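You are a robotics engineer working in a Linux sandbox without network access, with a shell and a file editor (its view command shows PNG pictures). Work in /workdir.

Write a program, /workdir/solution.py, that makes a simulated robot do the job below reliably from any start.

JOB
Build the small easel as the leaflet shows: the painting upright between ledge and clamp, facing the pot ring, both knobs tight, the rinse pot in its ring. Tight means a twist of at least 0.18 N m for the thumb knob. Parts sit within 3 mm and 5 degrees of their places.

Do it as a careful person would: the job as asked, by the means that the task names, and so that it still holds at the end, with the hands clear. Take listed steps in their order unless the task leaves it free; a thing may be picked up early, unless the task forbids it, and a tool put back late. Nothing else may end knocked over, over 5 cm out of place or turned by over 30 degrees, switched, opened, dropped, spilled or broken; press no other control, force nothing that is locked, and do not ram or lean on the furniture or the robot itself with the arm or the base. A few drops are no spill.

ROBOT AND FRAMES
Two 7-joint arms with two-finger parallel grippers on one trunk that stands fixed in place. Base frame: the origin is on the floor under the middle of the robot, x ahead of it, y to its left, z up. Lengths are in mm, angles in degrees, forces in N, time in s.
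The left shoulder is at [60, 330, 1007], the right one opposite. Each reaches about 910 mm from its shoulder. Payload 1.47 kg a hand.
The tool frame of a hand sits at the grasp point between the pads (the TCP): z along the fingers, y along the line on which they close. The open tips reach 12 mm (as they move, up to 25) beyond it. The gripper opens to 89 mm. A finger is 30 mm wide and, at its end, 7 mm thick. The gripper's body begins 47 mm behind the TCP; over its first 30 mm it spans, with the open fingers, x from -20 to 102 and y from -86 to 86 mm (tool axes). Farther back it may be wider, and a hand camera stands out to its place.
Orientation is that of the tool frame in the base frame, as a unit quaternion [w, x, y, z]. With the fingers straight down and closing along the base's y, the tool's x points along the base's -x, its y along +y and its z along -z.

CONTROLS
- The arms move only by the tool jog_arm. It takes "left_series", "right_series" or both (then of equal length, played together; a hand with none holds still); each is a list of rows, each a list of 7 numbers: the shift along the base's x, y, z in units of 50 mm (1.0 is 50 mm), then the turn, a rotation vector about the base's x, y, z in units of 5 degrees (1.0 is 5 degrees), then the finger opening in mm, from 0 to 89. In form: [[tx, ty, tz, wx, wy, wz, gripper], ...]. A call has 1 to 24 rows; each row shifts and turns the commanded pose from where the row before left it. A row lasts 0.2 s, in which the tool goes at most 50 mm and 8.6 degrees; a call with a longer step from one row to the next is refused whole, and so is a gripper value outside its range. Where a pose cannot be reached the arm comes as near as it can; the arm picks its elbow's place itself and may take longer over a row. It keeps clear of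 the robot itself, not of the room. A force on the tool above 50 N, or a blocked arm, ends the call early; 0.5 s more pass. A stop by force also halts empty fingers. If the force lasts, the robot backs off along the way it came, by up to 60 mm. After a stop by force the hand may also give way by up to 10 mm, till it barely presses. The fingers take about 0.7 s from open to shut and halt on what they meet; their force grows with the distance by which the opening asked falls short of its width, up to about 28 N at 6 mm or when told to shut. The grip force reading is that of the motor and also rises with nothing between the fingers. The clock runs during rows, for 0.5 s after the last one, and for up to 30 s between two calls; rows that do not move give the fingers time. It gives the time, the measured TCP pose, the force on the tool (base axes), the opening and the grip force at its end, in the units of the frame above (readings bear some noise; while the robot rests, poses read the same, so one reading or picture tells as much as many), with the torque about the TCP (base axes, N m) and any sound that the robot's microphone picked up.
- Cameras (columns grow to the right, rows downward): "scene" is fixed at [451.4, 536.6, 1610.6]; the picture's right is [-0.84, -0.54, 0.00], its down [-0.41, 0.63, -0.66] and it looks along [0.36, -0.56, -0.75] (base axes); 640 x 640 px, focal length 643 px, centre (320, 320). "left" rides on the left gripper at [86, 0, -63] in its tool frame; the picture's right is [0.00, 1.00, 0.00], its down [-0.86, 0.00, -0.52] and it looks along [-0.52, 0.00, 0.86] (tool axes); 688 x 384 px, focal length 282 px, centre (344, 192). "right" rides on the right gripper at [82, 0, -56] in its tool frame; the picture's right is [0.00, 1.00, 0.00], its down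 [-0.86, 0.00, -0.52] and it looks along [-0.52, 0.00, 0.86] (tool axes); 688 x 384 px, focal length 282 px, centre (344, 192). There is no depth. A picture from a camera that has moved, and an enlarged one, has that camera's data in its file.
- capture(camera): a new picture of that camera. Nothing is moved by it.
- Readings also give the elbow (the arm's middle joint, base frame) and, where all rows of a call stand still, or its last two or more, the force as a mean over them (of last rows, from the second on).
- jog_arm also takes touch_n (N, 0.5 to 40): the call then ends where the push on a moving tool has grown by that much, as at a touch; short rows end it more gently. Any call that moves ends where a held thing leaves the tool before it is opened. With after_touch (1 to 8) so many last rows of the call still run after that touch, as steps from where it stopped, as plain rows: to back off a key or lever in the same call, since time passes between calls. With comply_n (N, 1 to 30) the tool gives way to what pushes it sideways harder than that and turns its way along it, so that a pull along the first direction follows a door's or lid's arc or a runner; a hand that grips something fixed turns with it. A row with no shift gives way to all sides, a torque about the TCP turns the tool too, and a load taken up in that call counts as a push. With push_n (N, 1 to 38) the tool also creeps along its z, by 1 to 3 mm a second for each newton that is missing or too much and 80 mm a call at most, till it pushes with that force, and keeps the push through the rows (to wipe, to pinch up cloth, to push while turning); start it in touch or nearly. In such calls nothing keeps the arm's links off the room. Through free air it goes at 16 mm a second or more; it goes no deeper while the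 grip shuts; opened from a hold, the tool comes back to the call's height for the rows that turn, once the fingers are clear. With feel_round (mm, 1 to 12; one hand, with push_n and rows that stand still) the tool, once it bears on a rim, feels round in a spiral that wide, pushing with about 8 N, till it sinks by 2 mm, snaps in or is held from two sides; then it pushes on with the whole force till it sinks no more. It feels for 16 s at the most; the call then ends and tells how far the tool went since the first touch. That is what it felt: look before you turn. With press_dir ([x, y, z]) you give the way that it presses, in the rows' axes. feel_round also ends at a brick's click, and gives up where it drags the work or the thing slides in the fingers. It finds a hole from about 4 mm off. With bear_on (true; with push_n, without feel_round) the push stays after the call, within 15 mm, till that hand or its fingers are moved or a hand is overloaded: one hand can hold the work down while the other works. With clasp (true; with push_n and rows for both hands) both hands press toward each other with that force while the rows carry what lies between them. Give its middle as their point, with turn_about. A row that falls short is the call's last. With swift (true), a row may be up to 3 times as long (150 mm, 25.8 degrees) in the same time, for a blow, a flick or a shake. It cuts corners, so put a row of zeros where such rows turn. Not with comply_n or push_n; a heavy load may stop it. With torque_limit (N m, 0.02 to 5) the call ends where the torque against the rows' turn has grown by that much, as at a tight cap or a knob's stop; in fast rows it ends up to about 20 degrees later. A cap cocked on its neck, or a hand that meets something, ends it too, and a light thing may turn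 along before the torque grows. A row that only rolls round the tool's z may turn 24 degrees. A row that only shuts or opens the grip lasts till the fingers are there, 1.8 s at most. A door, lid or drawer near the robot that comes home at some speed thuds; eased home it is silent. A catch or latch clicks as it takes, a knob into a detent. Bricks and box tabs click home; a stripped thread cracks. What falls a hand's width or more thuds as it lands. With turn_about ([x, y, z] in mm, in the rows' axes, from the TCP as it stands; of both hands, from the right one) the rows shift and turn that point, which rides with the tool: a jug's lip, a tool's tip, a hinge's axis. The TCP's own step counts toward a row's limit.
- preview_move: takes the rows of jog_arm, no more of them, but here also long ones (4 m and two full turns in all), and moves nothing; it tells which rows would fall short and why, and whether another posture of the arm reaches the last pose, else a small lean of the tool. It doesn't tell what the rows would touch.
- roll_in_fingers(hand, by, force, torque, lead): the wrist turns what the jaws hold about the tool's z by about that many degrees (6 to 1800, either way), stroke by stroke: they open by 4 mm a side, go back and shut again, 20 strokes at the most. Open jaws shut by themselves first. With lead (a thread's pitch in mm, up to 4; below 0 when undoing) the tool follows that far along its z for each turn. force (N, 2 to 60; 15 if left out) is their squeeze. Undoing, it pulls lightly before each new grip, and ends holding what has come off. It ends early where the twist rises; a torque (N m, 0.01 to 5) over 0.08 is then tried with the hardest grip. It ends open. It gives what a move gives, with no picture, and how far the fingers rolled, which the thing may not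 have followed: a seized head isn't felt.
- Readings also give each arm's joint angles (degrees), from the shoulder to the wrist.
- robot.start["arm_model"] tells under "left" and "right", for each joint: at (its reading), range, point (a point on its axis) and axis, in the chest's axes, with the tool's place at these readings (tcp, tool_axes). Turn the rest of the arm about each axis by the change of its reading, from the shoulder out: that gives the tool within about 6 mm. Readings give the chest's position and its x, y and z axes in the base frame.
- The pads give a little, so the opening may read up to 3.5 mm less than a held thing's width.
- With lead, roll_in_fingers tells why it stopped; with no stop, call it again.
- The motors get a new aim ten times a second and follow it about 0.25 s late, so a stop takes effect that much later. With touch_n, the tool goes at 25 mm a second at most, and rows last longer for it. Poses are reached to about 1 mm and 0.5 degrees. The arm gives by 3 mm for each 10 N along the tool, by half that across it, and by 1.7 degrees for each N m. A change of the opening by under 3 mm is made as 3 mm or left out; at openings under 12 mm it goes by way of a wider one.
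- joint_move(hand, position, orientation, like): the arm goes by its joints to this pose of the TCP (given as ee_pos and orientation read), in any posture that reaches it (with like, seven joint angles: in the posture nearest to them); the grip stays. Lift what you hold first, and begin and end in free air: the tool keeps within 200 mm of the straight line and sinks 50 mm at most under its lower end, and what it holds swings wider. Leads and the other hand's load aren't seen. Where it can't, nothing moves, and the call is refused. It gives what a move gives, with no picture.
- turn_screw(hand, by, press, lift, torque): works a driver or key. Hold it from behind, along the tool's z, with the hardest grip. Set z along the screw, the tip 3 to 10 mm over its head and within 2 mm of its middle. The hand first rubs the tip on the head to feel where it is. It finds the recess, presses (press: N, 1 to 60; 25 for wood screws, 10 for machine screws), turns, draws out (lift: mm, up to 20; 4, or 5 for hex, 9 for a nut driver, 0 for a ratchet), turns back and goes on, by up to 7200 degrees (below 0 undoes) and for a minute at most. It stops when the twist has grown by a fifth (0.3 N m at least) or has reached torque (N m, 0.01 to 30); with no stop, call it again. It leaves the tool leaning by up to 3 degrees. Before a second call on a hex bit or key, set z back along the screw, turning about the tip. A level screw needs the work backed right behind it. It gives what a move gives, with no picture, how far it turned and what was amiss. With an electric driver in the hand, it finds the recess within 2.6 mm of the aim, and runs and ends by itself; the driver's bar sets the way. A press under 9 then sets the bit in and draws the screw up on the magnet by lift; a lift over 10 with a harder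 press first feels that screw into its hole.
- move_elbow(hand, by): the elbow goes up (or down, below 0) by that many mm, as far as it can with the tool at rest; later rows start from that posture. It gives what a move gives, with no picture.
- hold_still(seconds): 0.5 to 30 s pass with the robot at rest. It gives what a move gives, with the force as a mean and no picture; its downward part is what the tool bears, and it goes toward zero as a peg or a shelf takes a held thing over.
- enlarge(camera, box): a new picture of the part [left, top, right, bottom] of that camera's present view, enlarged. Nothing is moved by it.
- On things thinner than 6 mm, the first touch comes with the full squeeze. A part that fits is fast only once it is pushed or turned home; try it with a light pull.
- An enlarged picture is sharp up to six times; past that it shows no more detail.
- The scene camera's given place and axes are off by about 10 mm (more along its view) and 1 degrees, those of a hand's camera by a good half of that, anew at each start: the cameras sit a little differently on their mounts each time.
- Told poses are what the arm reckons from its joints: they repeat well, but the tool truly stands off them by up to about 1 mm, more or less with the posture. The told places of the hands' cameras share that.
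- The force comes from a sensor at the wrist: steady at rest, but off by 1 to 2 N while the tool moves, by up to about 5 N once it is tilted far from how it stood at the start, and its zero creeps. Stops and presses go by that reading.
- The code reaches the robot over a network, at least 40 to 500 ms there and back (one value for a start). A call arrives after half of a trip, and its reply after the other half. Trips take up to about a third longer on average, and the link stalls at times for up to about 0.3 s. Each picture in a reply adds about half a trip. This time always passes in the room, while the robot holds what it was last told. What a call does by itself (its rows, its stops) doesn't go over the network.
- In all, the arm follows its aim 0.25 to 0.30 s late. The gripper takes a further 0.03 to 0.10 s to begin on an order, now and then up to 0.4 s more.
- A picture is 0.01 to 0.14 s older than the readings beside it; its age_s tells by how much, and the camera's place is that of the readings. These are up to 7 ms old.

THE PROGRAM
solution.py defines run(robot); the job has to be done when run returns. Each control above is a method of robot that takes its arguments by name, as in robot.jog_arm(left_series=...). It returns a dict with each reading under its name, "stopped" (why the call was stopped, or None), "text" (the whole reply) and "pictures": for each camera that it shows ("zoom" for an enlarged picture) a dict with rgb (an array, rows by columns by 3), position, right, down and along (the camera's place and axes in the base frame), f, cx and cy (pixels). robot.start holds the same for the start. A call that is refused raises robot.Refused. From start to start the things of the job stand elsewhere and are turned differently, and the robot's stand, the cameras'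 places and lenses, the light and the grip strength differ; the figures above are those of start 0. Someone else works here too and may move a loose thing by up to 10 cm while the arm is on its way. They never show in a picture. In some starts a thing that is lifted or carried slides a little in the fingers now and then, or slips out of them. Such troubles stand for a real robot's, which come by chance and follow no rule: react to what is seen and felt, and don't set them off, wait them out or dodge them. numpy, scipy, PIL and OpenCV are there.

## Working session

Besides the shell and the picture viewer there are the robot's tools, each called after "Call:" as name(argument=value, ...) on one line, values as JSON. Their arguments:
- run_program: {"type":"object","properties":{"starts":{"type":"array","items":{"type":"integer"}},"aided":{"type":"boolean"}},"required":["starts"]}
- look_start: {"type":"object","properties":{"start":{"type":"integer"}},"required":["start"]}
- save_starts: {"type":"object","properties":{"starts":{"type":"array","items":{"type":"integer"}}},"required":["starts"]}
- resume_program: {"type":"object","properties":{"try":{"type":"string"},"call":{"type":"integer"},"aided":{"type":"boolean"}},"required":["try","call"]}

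Start 0 reads:
time: 0.0
left_ee_pos: [454.4, 88.2, 1010.6]
left_orientation: [0.0, 0.0, 1.0, 0.0]
left_wrist_force: [0.0, 0.0, 0.0]
left_ft_torque: [0.0, 0.0, 0.0]
left_finger_gap: 88.9
left_finger_force: 0.1
left_joint angles: [28.5, -2.8, 2.9, 112.8, 0.1, 69.9, -148.6]
left_elbow: [92.0, 309.0, 1301.9]
right_ee_pos: [429.0, -273.8, 1096.4]
right_orientation: [0.0, 0.001, 1.0, 0.0]
right_wrist_force: [0.0, 0.0, 0.0]
right_ft_torque: [0.0, 0.0, 0.0]
right_finger_gap: 88.9
right_finger_force: 0.2
right_joint angles: [85.8, -42.6, -51.1, 113.6, -31.9, 95.4, -139.9]
right_elbow: [88.0, -505.9, 1245.1]
chest position: [-0.0, -0.2, 1006.9]
chest axes: [[1.0, -0.0002, 0.0], [0.0002, 1.0, 0.0], [0.0, 0.0, 1.0]]
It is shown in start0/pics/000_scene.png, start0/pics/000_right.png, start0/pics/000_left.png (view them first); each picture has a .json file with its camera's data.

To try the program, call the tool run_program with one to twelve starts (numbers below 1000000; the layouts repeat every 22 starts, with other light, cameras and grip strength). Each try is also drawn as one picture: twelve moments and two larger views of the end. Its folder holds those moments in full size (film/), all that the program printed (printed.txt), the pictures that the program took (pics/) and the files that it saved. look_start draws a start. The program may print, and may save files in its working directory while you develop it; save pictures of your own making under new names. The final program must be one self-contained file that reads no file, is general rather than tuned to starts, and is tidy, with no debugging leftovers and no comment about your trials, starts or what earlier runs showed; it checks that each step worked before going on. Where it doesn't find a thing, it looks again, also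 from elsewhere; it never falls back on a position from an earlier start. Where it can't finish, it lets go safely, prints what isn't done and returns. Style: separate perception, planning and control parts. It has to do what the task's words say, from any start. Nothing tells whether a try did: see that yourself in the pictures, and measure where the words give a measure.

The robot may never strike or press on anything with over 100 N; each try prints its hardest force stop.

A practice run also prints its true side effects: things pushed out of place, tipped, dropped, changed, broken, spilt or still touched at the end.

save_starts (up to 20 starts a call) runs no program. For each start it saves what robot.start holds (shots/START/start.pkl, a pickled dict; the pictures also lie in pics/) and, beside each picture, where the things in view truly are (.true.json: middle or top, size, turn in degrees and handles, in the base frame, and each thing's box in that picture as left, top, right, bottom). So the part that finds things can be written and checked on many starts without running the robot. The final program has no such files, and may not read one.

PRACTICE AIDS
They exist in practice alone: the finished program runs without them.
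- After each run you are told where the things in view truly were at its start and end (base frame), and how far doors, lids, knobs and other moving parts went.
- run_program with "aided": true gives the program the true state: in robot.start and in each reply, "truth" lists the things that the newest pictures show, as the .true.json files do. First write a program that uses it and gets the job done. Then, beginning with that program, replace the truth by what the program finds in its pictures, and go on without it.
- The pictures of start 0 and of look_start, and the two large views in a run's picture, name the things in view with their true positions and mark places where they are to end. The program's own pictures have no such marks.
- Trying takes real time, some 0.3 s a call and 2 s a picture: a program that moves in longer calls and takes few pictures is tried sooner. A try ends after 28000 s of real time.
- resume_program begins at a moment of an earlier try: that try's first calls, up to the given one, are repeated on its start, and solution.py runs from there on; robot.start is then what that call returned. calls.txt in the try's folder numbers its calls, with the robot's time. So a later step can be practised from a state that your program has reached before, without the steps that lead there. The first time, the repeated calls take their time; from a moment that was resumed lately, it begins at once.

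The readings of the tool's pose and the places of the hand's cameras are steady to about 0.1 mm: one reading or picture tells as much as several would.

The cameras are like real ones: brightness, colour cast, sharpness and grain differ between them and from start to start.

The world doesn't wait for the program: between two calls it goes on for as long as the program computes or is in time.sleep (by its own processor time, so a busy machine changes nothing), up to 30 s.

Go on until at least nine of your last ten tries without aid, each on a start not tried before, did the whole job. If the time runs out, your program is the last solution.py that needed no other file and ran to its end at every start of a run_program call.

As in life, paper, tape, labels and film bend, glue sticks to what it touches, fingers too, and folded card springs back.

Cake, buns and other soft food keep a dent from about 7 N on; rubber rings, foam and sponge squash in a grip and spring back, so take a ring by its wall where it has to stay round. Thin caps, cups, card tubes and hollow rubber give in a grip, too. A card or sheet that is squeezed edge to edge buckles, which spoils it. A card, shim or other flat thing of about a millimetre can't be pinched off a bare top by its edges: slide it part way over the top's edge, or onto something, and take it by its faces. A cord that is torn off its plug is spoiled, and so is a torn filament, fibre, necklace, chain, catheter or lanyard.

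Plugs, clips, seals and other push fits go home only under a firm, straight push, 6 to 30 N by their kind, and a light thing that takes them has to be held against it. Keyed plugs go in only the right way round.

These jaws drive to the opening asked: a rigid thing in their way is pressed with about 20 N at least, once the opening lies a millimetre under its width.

```bash
cd /workdir; ls -laR . | head -50; cat start0/pics/*.json; nproc; free -g; python3 -c "import cv2, scipy, numpy; print(cv2.__version__, scipy.__version__, numpy.__version__)"
```

```text
.:
total 16
drwxr-xr-x  4 agent agent 4096 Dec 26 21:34 .
drwxr-xr-x 22 root  root  4096 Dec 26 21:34 ..
drwxr-xr-x  2 agent agent 4096 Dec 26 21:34 pics
drwxr-xr-x  3 agent agent 4096 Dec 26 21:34 start0

./pics:
total 8
drwxr-xr-x 2 agent agent 4096 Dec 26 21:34 .
drwxr-xr-x 4 agent agent 4096 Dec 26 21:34 ..

./start0:
total 12
drwxr-xr-x 3 agent agent 4096 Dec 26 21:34 .
drwxr-xr-x 4 agent agent 4096 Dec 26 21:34 ..
drwxr-xr-x 2 agent agent 4096 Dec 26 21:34 pics

./start0/pics:
total 1264
drwxr-xr-x 2 agent agent   4096 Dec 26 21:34 .
drwxr-xr-x 3 agent agent   4096 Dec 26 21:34 ..
-rw-r--r-- 1 agent agent    192 Jan  1  1970 000_left.json
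-rw-r--r-- 1 agent agent 348123 Jan  1  1970 000_left.png
-rw-r--r-- 1 agent agent    194 Jan  1  1970 000_right.json
-rw-r--r-- 1 agent agent 381729 Jan  1  1970 000_right.png
-rw-r--r-- 1 agent agent    197 Jan  1  1970 000_scene.json
-rw-r--r-- 1 agent agent 537477 Jan  1  1970 000_scene.png
{"position": [367.6, 87.8, 1074.0], "right": [0.0006, 1.0, 0.0009], "down": [0.8561, -0.0009, 0.5169], "along": [0.5169, 0.0005, -0.8561], "f": 281.6, "cx": 344.0, "cy": 192.0, "age_s": 0.029}{"position": [347.1, -273.1, 1152.1], "right": [0.0021, 1.0, 0.001], "down": [0.8564, -0.0022, 0.5164], "along": [0.5164, -0.0002, -0.8564], "f": 281.6, "cx": 344.0, "cy": 192.0, "age_s": 0.019}{"position": [451.4, 536.6, 1610.6], "right": [-0.8395, -0.5433, 0.0], "down": [-0.4075, 0.6297, -0.6613], "along": [0.3593, -0.5552, -0.7501], "f": 642.7, "cx": 320.0, "cy": 320.0, "age_s": 0.118}2
               total        used        free      shared  buff/cache   available
Mem:               3           0           3           0           0           3
Swap:              0           0           0
4.12.0 1.16.1 2.3.5
```

View /workdir/start0/pics/000_scene.png

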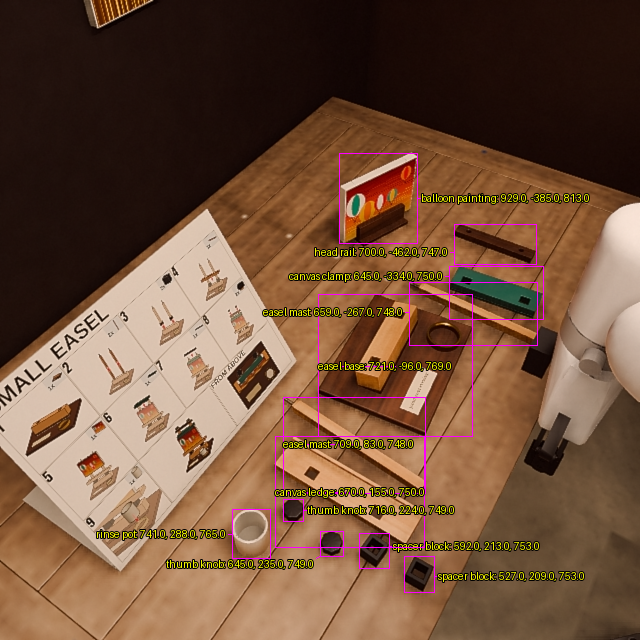

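View /workdir/start0/pics/000_left.png

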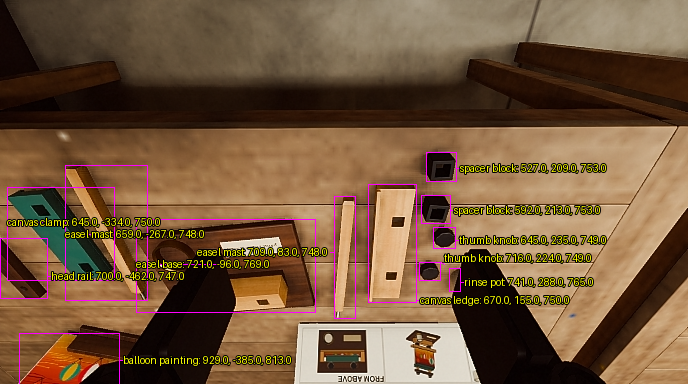

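View /workdir/start0/pics/000_right.png

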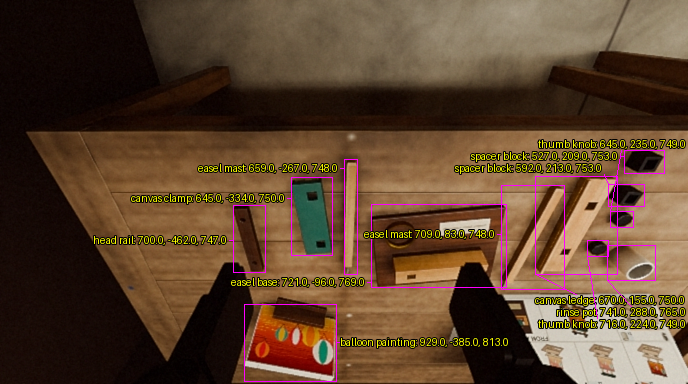

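Call:
save_starts(starts=[0,1,2,3,4,5,6,7,8,9,10,11,12,13,14,15,16,17,18,19])

```text
shots/0: start.pkl, pics/000_scene.true.json, pics/000_right.true.json, pics/000_left.true.json
shots/1: start.pkl, pics/000_scene.true.json, pics/000_right.true.json, pics/000_left.true.json
shots/2: start.pkl, pics/000_scene.true.json, pics/000_right.true.json, pics/000_left.true.json
shots/3: start.pkl, pics/000_scene.true.json, pics/000_right.true.json, pics/000_left.true.json
shots/4: start.pkl, pics/000_scene.true.json, pics/000_right.true.json, pics/000_left.true.json
shots/5: start.pkl, pics/000_scene.true.json, pics/000_right.true.json, pics/000_left.true.json
shots/6: start.pkl, pics/000_scene.true.json, pics/000_right.true.json, pics/000_left.true.json
shots/7: start.pkl, pics/000_scene.true.json, pics/000_right.true.json, pics/000_left.true.json
shots/8: start.pkl, pics/000_scene.true.json, pics/000_right.true.json, pics/000_left.true.json
shots/9: start.pkl, pics/000_scene.true.json, pics/000_right.true.json, pics/000_left.true.json
shots/10: start.pkl, pics/000_scene.true.json, pics/000_right.true.json, pics/000_left.true.json
shots/11: start.pkl, pics/000_scene.true.json, pics/000_right.true.json, pics/000_left.true.json
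shots/12: start.pkl, pics/000_scene.true.json, pics/000_right.true.json, pics/000_left.true.json
shots/13: start.pkl, pics/000_scene.true.json, pics/000_right.true.json, pics/000_left.true.json
shots/14: start.pkl, pics/000_scene.true.json, pics/000_right.true.json, pics/000_left.true.json
shots/15: start.pkl, pics/000_scene.true.json, pics/000_right.true.json, pics/000_left.true.json
shots/16: start.pkl, pics/000_scene.true.json, pics/000_right.true.json, pics/000_left.true.json
shots/17: start.pkl, pics/000_scene.true.json, pics/000_right.true.json, pics/000_left.true.json
shots/18: start.pkl, pics/000_scene.true.json, pics/000_right.true.json, pics/000_left.true.json
shots/19: start.pkl, pics/000_scene.true.json, pics/000_right.true.json, pics/000_left.true.json
```

```bash
cd /workdir; ls shots shots/0 shots/0/pics; cat shots/0/pics/*scene*.true.json; python3 -c "
import pickle
s=pickle.load(open('shots/0/start.pkl','rb'))
for k,v in s.items():
    if k=='pictures':
        for c,p in v.items(): print(c,{a:(b if a!='rgb' else b.shape) for a,b in p.items()})
    else: print(k,':',v)
"
```

```text
shots:
0
1
10
11
12
13
14
15
16
17
18
19
2
3
4
5
6
7
8
9

shots/0:
pics
start.pkl

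shots/0/pics:
000_left.json
000_left.png
000_left.true.json
000_right.json
000_right.png
000_right.true.json
000_scene.json
000_scene.png
000_scene.true.json
{"time_s": 0.0, "things": [{"name": "easel base", "centre": [721.0, -96.0, 769.0], "size": [240.0, 185.0, 58.0], "yaw": -83.0, "tilt": 0, "foot_top_z": [740.0, 798.0], "box": [318, 294, 472, 436]}, {"name": "easel mast", "centre": [709.0, 83.0, 748.0], "size": [16.0, 16.0, 261.0], "yaw": -94.0, "tilt": 90, "foot_top_z": [740.0, 756.0], "box": [283, 397, 425, 493]}, {"name": "spacer block", "centre": [592.0, 213.0, 753.0], "size": [28.0, 28.0, 26.0], "yaw": -94.0, "tilt": 0, "foot_top_z": [740.0, 766.0], "box": [359, 533, 389, 568]}, {"name": "easel mast", "centre": [659.0, -267.0, 748.0], "size": [16.0, 16.0, 261.0], "yaw": -91.0, "tilt": 90, "foot_top_z": [740.0, 756.0], "box": [409, 282, 537, 345]}, {"name": "spacer block", "centre": [527.0, 209.0, 753.0], "size": [28.0, 28.0, 26.0], "yaw": -88.0, "tilt": 0, "foot_top_z": [740.0, 766.0], "box": [404, 556, 434, 592]}, {"name": "canvas ledge", "centre": [670.0, 155.0, 750.0], "size": [220.0, 52.0, 21.0], "yaw": 0.0, "tilt": 0, "foot_top_z": [740.0, 761.0], "box": [275, 436, 424, 547]}, {"name": "balloon painting", "centre": [929.0, -385.0, 813.0], "size": [180.0, 130.0, 17.0], "yaw": -110.0, "tilt": 90, "foot_top_z": [748.0, 878.0], "box": [339, 153, 417, 243]}, {"name": "canvas clamp", "centre": [645.0, -334.0, 750.0], "size": [160.0, 51.0, 20.0], "yaw": 5.0, "tilt": 0, "foot_top_z": [740.0, 760.0], "box": [449, 266, 543, 319]}, {"name": "head rail", "centre": [700.0, -462.0, 747.0], "size": [160.0, 26.0, 14.0], "yaw": 2.0, "tilt": 0, "foot_top_z": [740.0, 754.0], "box": [454, 224, 536, 264]}, {"name": "rinse pot", "centre": [741.0, 288.0, 765.0], "size": [47.0, 47.0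, 50.0], "yaw": -65.0, "tilt": 0, "foot_top_z": [740.0, 790.0], "box": [232, 509, 270, 558]}, {"name": "thumb knob", "centre": [716.0, 224.0, 749.0], "size": [30.0, 30.0, 18.0], "yaw": -81.0, "tilt": 0, "foot_top_z": [740.0, 758.0], "box": [283, 499, 303, 521]}, {"name": "thumb knob", "centre": [645.0, 235.0, 749.0], "size": [30.0, 30.0, 18.0], "yaw": -103.0, "tilt": 0, "foot_top_z": [740.0, 758.0], "box": [320, 531, 343, 556]}]}stopped : None
text : time: 0.0
left_ee_pos: [454.4, 88.2, 1010.6]
left_orientation: [0.0, 0.0, 1.0, 0.0]
left_wrist_force: [0.0, 0.0, 0.0]
left_ft_torque: [0.0, 0.0, 0.0]
left_finger_gap: 88.9
left_finger_force: 0.1
left_joint angles: [28.5, -2.8, 2.9, 112.8, 0.1, 69.9, -148.6]
left_elbow: [92.0, 309.0, 1301.9]
right_ee_pos: [429.0, -273.8, 1096.4]
right_orientation: [0.0, 0.001, 1.0, 0.0]
right_wrist_force: [0.0, 0.0, 0.0]
right_ft_torque: [0.0, 0.0, 0.0]
right_finger_gap: 88.9
right_finger_force: 0.2
right_joint angles: [85.8, -42.6, -51.1, 113.6, -31.9, 95.4, -139.9]
right_elbow: [88.0, -505.9, 1245.1]
chest position: [-0.0, -0.2, 1006.9]
chest axes: [[1.0, -0.0002, 0.0], [0.0002, 1.0, 0.0], [0.0, 0.0, 1.0]]
time : 0.0
left_ee_pos : [454.4, 88.2, 1010.6]
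left_orientation : [0.0, 0.0, 1.0, 0.0]
left_wrist_force : [0.0, 0.0, 0.0]
left_ft_torque : [0.0, 0.0, 0.0]
left_finger_gap : 88.9
left_finger_force : 0.1
left_joint angles : [28.5, -2.8, 2.9, 112.8, 0.1, 69.9, -148.6]
left_elbow : [92.0, 309.0, 1301.9]
right_ee_pos : [429.0, -273.8, 1096.4]
right_orientation : [0.0, 0.001, 1.0, 0.0]
right_wrist_force : [0.0, 0.0, 0.0]
right_ft_torque : [0.0, 0.0, 0.0]
right_finger_gap : 88.9
right_finger_force : 0.2
right_joint angles : [85.8, -42.6, -51.1, 113.6, -31.9, 95.4, -139.9]
right_elbow : [88.0, -505.9, 1245.1]
chest position : [-0.0, -0.2, 1006.9]
chest axes : [[1.0, -0.0002, 0.0], [0.0002, 1.0, 0.0], [0.0, 0.0, 1.0]]
scene {'position': array([ 451.4,  536.6, 1610.6]), 'right': array([-0.8395, -0.5433,  0.    ]), 'down': array([-0.4075,  0.6297, -0.6613]), 'along': array([ 0.3593, -0.5552, -0.7501]), 'f': 642.7, 'cx': 320.0, 'cy': 320.0, 'age_s': 0.118, 'rgb': (640, 640, 3)}
right {'position': array([ 347.1, -273.1, 1152.1]), 'right': array([0.0021, 1.    , 0.001 ]), 'down': array([ 0.8564, -0.0022,  0.5164]), 'along': array([ 5.164e-01, -2.000e-04, -8.564e-01]), 'f': 281.6, 'cx': 344.0, 'cy': 192.0, 'age_s': 0.019, 'rgb': (384, 688, 3)}
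left {'position': array([ 367.6,   87.8, 1074. ]), 'right': array([6.e-04, 1.e+00, 9.e-04]), 'down': array([ 0.8561, -0.0009,  0.5169]), 'along': array([ 5.169e-01,  5.000e-04, -8.561e-01]), 'f': 281.6, 'cx': 344.0, 'cy': 192.0, 'age_s': 0.029, 'rgb': (384, 688, 3)}
arm_model : {'left': {'at': [28.52, -2.78, 2.93, 112.85, 0.14, 69.9, -148.6], 'range': [[-175.0, 175.0], [-116.0, 118.0], [-175.0, 175.0], [-3.0, 181.0], [-175.0, 175.0], [-95.0, 178.0], [-175.0, 175.0]], 'point': [[60.0, 330.0, 0.0], [60.0, 330.0, 0.0], [47.5, 336.8, 292.7], [92.3, 309.4, 295.2], [389.4, 127.8, 250.4], [389.4, 127.8, 250.4], [454.4, 88.2, 153.5]], 'axis': [[0.0, 0.0, -1.0], [0.4775, 0.8786, 0.0], [0.0426, -0.0231, -0.9988], [0.5217, 0.8531, 0.0025], [-0.8017, 0.4893, 0.3432], [0.521, 0.8536, 0.0002], [-0.0004, 0.0, 1.0]], 'slides': [False, False, False, False, False, False, False], 'tcp': [454.4, 88.2, 3.7], 'tool_axes': [[-1.0, 0.0, -0.0004], [0.0, 1.0, 0.0], [0.0004, 0.0, -1.0]]}, 'right': {'at': [85.8, -42.56, -51.09, 113.56, -31.92, 95.43, -139.88], 'range': [[-175.0, 175.0], [-116.0, 118.0], [-175.0, 175.0], [-3.0, 181.0], [-175.0, 175.0], [-95.0, 178.0], [-175.0, 175.0]], 'point': [[60.0, -330.0, 0.0], [60.0, -330.0, 0.0], [45.5, -527.7, 215.8], [88.0, -506.4, 238.1], [370.7, -322.5, 336.1], [370.7, -322.5, 336.1], [428.9, -273.6, 239.1]], 'axis': [[0.0, 0.0, 1.0], [-0.9973, 0.0732, 0.0], [-0.0495, -0.6746, 0.7365], [-0.5844, 0.6176, 0.5264], [0.7622, 0.6403, 0.095], [-0.6432, 0.7657, 0.0], [0.0003, 0.0002, -1.0]], 'slides': [False, False, False, False, False, False, False], 'tcp': [428.9, -273.6, 89.3], 'tool_axes': [[-1.0, 0.0015, -0.0003], [0.0015, 1.0, 0.0002], [0.0003, 0.0002, -1.0]]}}
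```

```bash
cd /workdir; cat > solution.py <<'EOF'
def run(robot):
    import numpy as np
    from PIL import Image
    for i, box in enumerate([[0,200,300,500],[30,280,190,440],[130,200,290,360],[0,380,160,540],[120,330,280,490],[200,300,310,410],[60,460,170,570],[310,280,480,450],[220,380,450,610],[400,200,560,360],[320,140,440,260]]):
        r = robot.enlarge(camera="scene", box=box)
        print(r["pictures"]["zoom"]["rgb"].shape, {k:v for k,v in r["pictures"]["zoom"].items() if k!='rgb'})
    print(r["text"])
    r = robot.capture(camera="left")
    print(r["text"], r.keys())
    print(dir(robot))
EOF
python3 - <<'EOF'
from PIL import Image
ims=[Image.open(f'/workdir/shots/{i}/pics/000_scene.png').resize((400,400)) for i in range(20)]
W=Image.new('RGB',(2000,1600))
for i,im in enumerate(ims): W.paste(im,((i%5)*400,(i//5)*400))
W.save('/workdir/pics/all_scene.png')
EOF
```

```text
(no output)
```

Call:
run_program(starts=[0], aided=true)

```text
start 0: the program ran to its end; ended at 7 s after 12 calls; force stops 0; side effects: none; picture: runs/002_start0/film.png
truly, at the start (base frame, mm): easel base middle [721.0, -96.0, 769.0], turned -83.0 degrees; easel mast middle [709.0, 83.0, 748.0], turned -94.0 degrees; spacer block middle [592.0, 213.0, 753.0], turned -94.0 degrees; easel mast middle [659.0, -267.0, 748.0], turned -91.0 degrees; spacer block middle [527.0, 209.0, 753.0], turned -88.0 degrees; canvas ledge middle [670.0, 155.0, 750.0], turned 0.0 degrees; balloon painting middle [929.0, -385.0, 813.0], turned -110.0 degrees; canvas clamp middle [645.0, -334.0, 750.0], turned 5.0 degrees; head rail middle [700.0, -462.0, 747.0], turned 2.0 degrees; rinse pot middle [741.0, 288.0, 765.0], turned -65.0 degrees; thumb knob middle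 [716.0, 224.0, 749.0], turned -81.0 degrees; thumb knob middle [645.0, 235.0, 749.0], turned -103.0 degrees
truly, at the end (base frame, mm): easel base middle [721.0, -96.0, 769.0], turned -83.0 degrees; easel mast middle [709.0, 83.0, 748.0], turned -94.0 degrees; spacer block middle [592.0, 213.0, 753.0], turned -94.0 degrees; easel mast middle [659.0, -267.0, 748.0], turned -91.0 degrees; spacer block middle [527.0, 209.0, 753.0], turned -88.0 degrees; canvas ledge middle [670.0, 155.0, 750.0], turned 0.0 degrees; balloon painting middle [929.0, -385.0, 813.0], turned -110.0 degrees; canvas clamp middle [645.0, -334.0, 750.0], turned 5.0 degrees; head rail middle [700.0, -462.0, 747.0], turned 2.0 degrees; rinse pot middle [741.0, 288.0, 765.0], turned -65.0 degrees; thumb knob middle [716.0, 224.0, 749.0], turned -81.0 degrees; thumb knob middle [645.0, 235.0, 749.0], turned -103.0 degrees
ht': array([-0.8395, -0.5433,  0.    ]), 'down': array([-0.4075,  0.6297, -0.6613]), 'along': array([ 0.3593, -0.5552, -0.7501]), 'f': 2570.9, 'cx': 1280.0, 'cy': -240.0, 'age_s': 0.074}
(640, 640, 3) {'position': array([ 451.4,  536.6, 1610.6]), 'right': array([-0.8395, -0.5433,  0.    ]), 'down': array([-0.4075,  0.6297, -0.6613]), 'along': array([ 0.3593, -0.5552, -0.7501]), 'f': 2570.9, 'cx': 800.0, 'cy': -40.0, 'age_s': 0.094}
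(640, 640, 3) {'position': array([ 451.4,  536.6, 1610.6]), 'right': array([-0.8395, -0.5433,  0.    ]), 'down': array([-0.4075,  0.6297, -0.6613]), 'along': array([ 0.3593, -0.5552, -0.7501]), 'f': 3739.4, 'cx': 698.2, 'cy': 116.4, 'age_s': 0.123}
(640, 640, 3) {'position': array([ 451.4,  536.6, 1610.6]), 'right': array([-0.8395, -0.5433,  0.    ]), 'down': array([-0.4075,  0.6297, -0.6613]), 'along': array([ 0.3593, -0.5552, -0.7501]), 'f': 3739.4, 'cx': 1512.7, 'cy': -814.5, 'age_s': 0.076}
(640, 640, 3) {'position': array([ 451.4,  536.6, 1610.6]), 'right': array([-0.8395, -0.5433,  0.    ]), 'down': array([-0.4075,  0.6297, -0.6613]), 'along': array([ 0.3593, -0.5552, -0.7501]), 'f': 2419.6, 'cx': 37.6, 'cy': 150.6, 'age_s': 0.105}
(640, 640, 3) {'position': array([ 451.4,  536.6, 1610.6]), 'right': array([-0.8395, -0.5433,  0.    ]), 'down': array([-0.4075,  0.6297, -0.6613]), 'along': array([ 0.3593, -0.5552, -0.7501]), 'f': 1788.4, 'cx': 278.3, 'cy': -167.0, 'age_s': 0.088}
(640, 640, 3) {'position': array([ 451.4,  536.6, 1610.6]), 'right': array([-0.8395, -0.5433,  0.    ]), 'down': array([-0.4075,  0.6297, -0.6613]), 'along': array([ 0.3593, -0.5552, -0.7501]), 'f': 2570.9, 'cx': -320.0, 'cy': 480.0, 'age_s': 0.107}
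(640, 640, 3) {'position': array([ 451.4,  536.6, 1610.6]), 'right': array([-0.8395, -0.5433,  0.    ]), 'down': array([-0.4075,  0.6297, -0.6613]), 'along': array([ 0.3593, -0.5552, -0.7501]), 'f': 3427.8, 'cx': 0.0, 'cy': 960.0, 'age_s': 0.08}
5.33 times; it has an f, cx and cy of its own
taken dict_keys(['stopped', 'text', 'taken', 'truth', 'pictures'])
['Refused', '__class__', '__delattr__', '__dict__', '__dir__', '__doc__', '__eq__', '__firstlineno__', '__format__', '__ge__', '__getattr__', '__getattribute__', '__getstate__', '__gt__', '__hash__', '__init__', '__init_subclass__', '__le__', '__lt__', '__module__', '__ne__', '__new__', '__reduce__', '__reduce_ex__', '__repr__', '__setattr__', '__sizeof__', '__static_attributes__', '__str__', '__subclasshook__', '__weakref__', '_answer', '_n', 'start']
```

View /workdir/pics/all_scene.png

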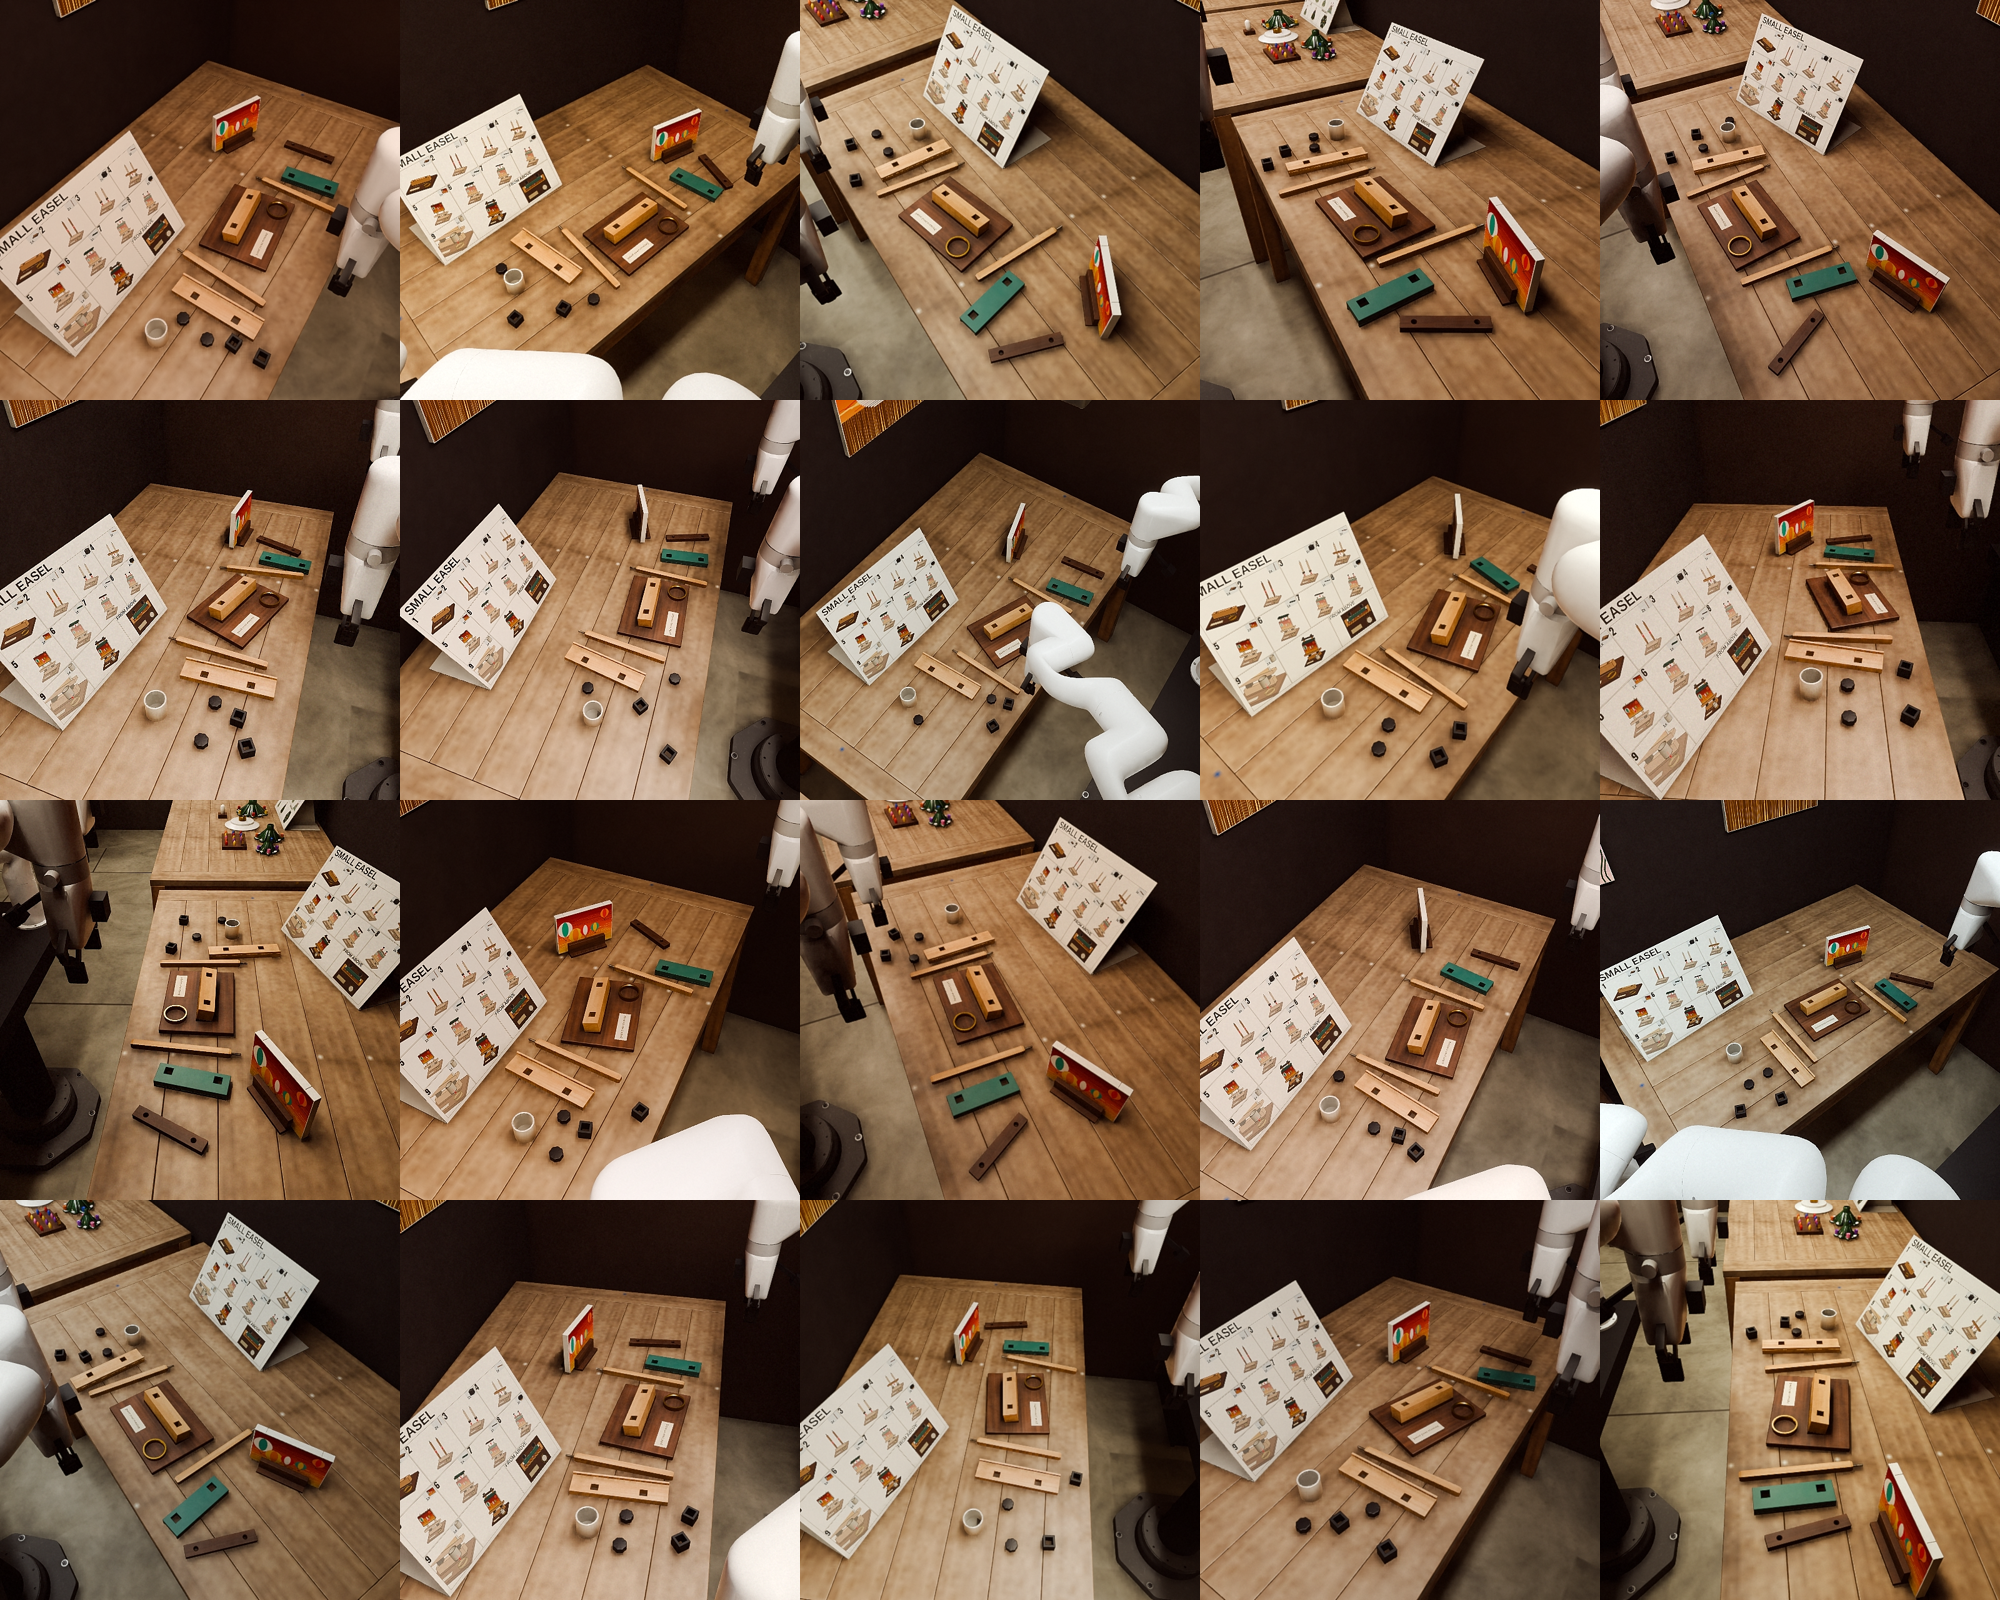

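```bash
cd /workdir; ls runs/002_start0 runs/002_start0/pics runs/002_start0/film; cat runs/002_start0/calls.txt
```

```text
runs/002_start0:
calls.txt
film
film.png
pics
printed.txt
solution.py

runs/002_start0/film:
00_0s.png
01_0s.png
02_0s.png
03_5s.png
04_5s.png
05_5s.png
06_5s.png
07_5s.png
08_5s.png
09_7s.png
10_7s.png
11_7s.png

runs/002_start0/pics:
000_left.json
000_left.png
000_right.json
000_right.png
000_scene.json
000_scene.png
001_zoom.json
001_zoom.png
002_zoom.json
002_zoom.png
003_zoom.json
003_zoom.png
004_zoom.json
004_zoom.png
005_zoom.json
005_zoom.png
006_zoom.json
006_zoom.png
007_zoom.json
007_zoom.png
008_zoom.json
008_zoom.png
009_zoom.json
009_zoom.png
010_zoom.json
010_zoom.png
012_zoom.json
012_zoom.png
013_left.json
013_left.png
1 0.2 s enlarge
2 0.8 s enlarge
3 1.3 s enlarge
4 1.9 s enlarge
5 2.4 s enlarge
6 3.0 s enlarge
7 3.5 s enlarge
8 4.1 s enlarge
9 4.7 s enlarge
10 5.2 s enlarge
11 5.8 s enlarge
12 6.3 s capture
```

View /workdir/runs/002_start0/film.png

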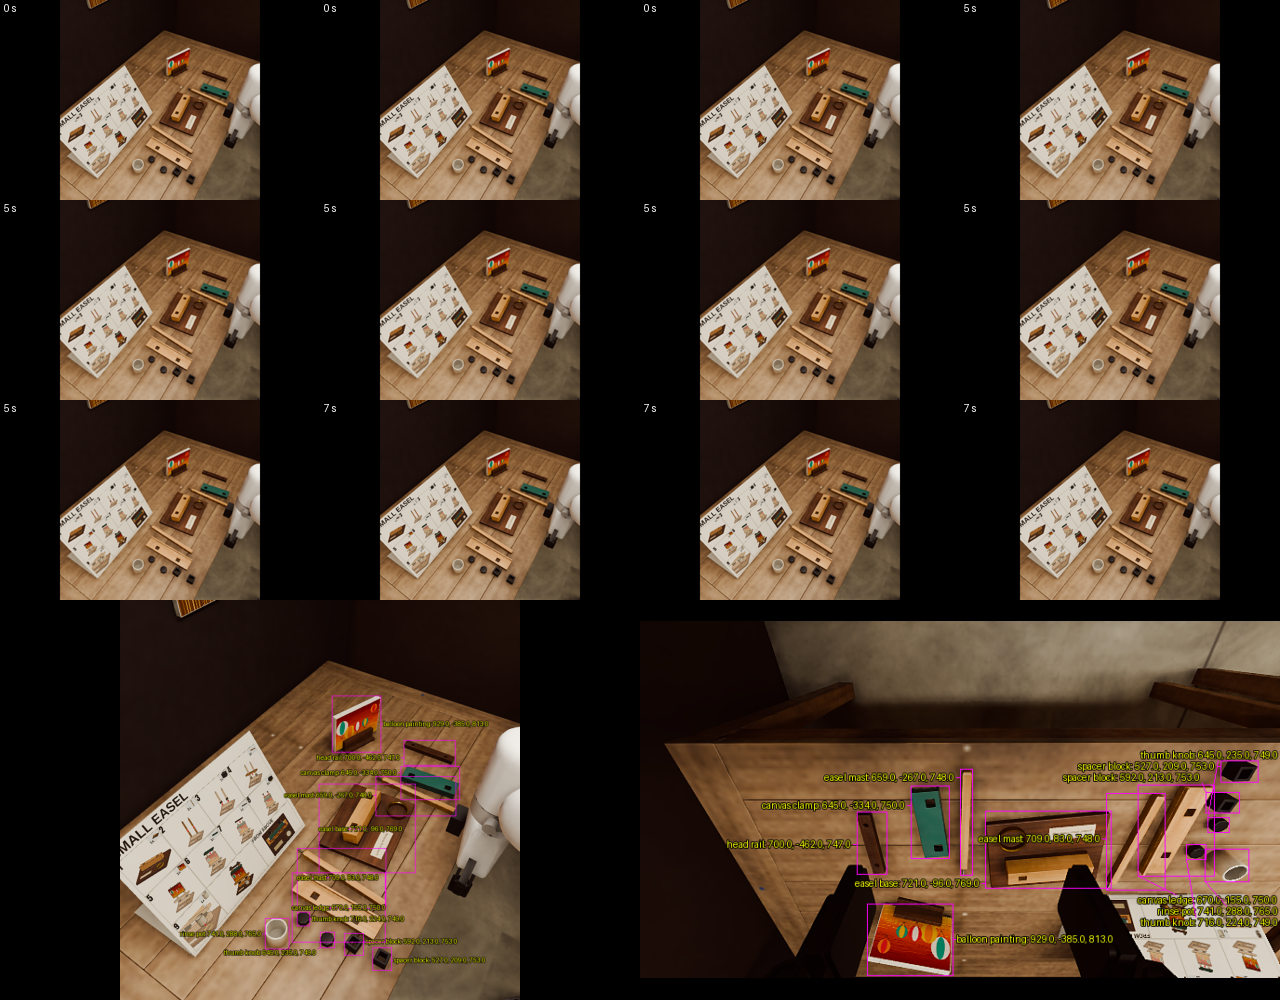

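```bash
cd /workdir; python3 - <<'EOF'
from PIL import Image
import glob
fs=sorted(glob.glob('runs/002_start0/pics/*zoom.png'))
def sheet(fs,out,n=3):
    W=Image.new('RGB',(640*n,640*((len(fs)+n-1)//n)))
    for i,f in enumerate(fs): W.paste(Image.open(f),((i%n)*640,(i//n)*640))
    W.save(out)
sheet(fs[1:7],'pics/leaf.png')
sheet(fs[7:],'pics/parts.png',2)
EOF
```

```text
(no output)
```

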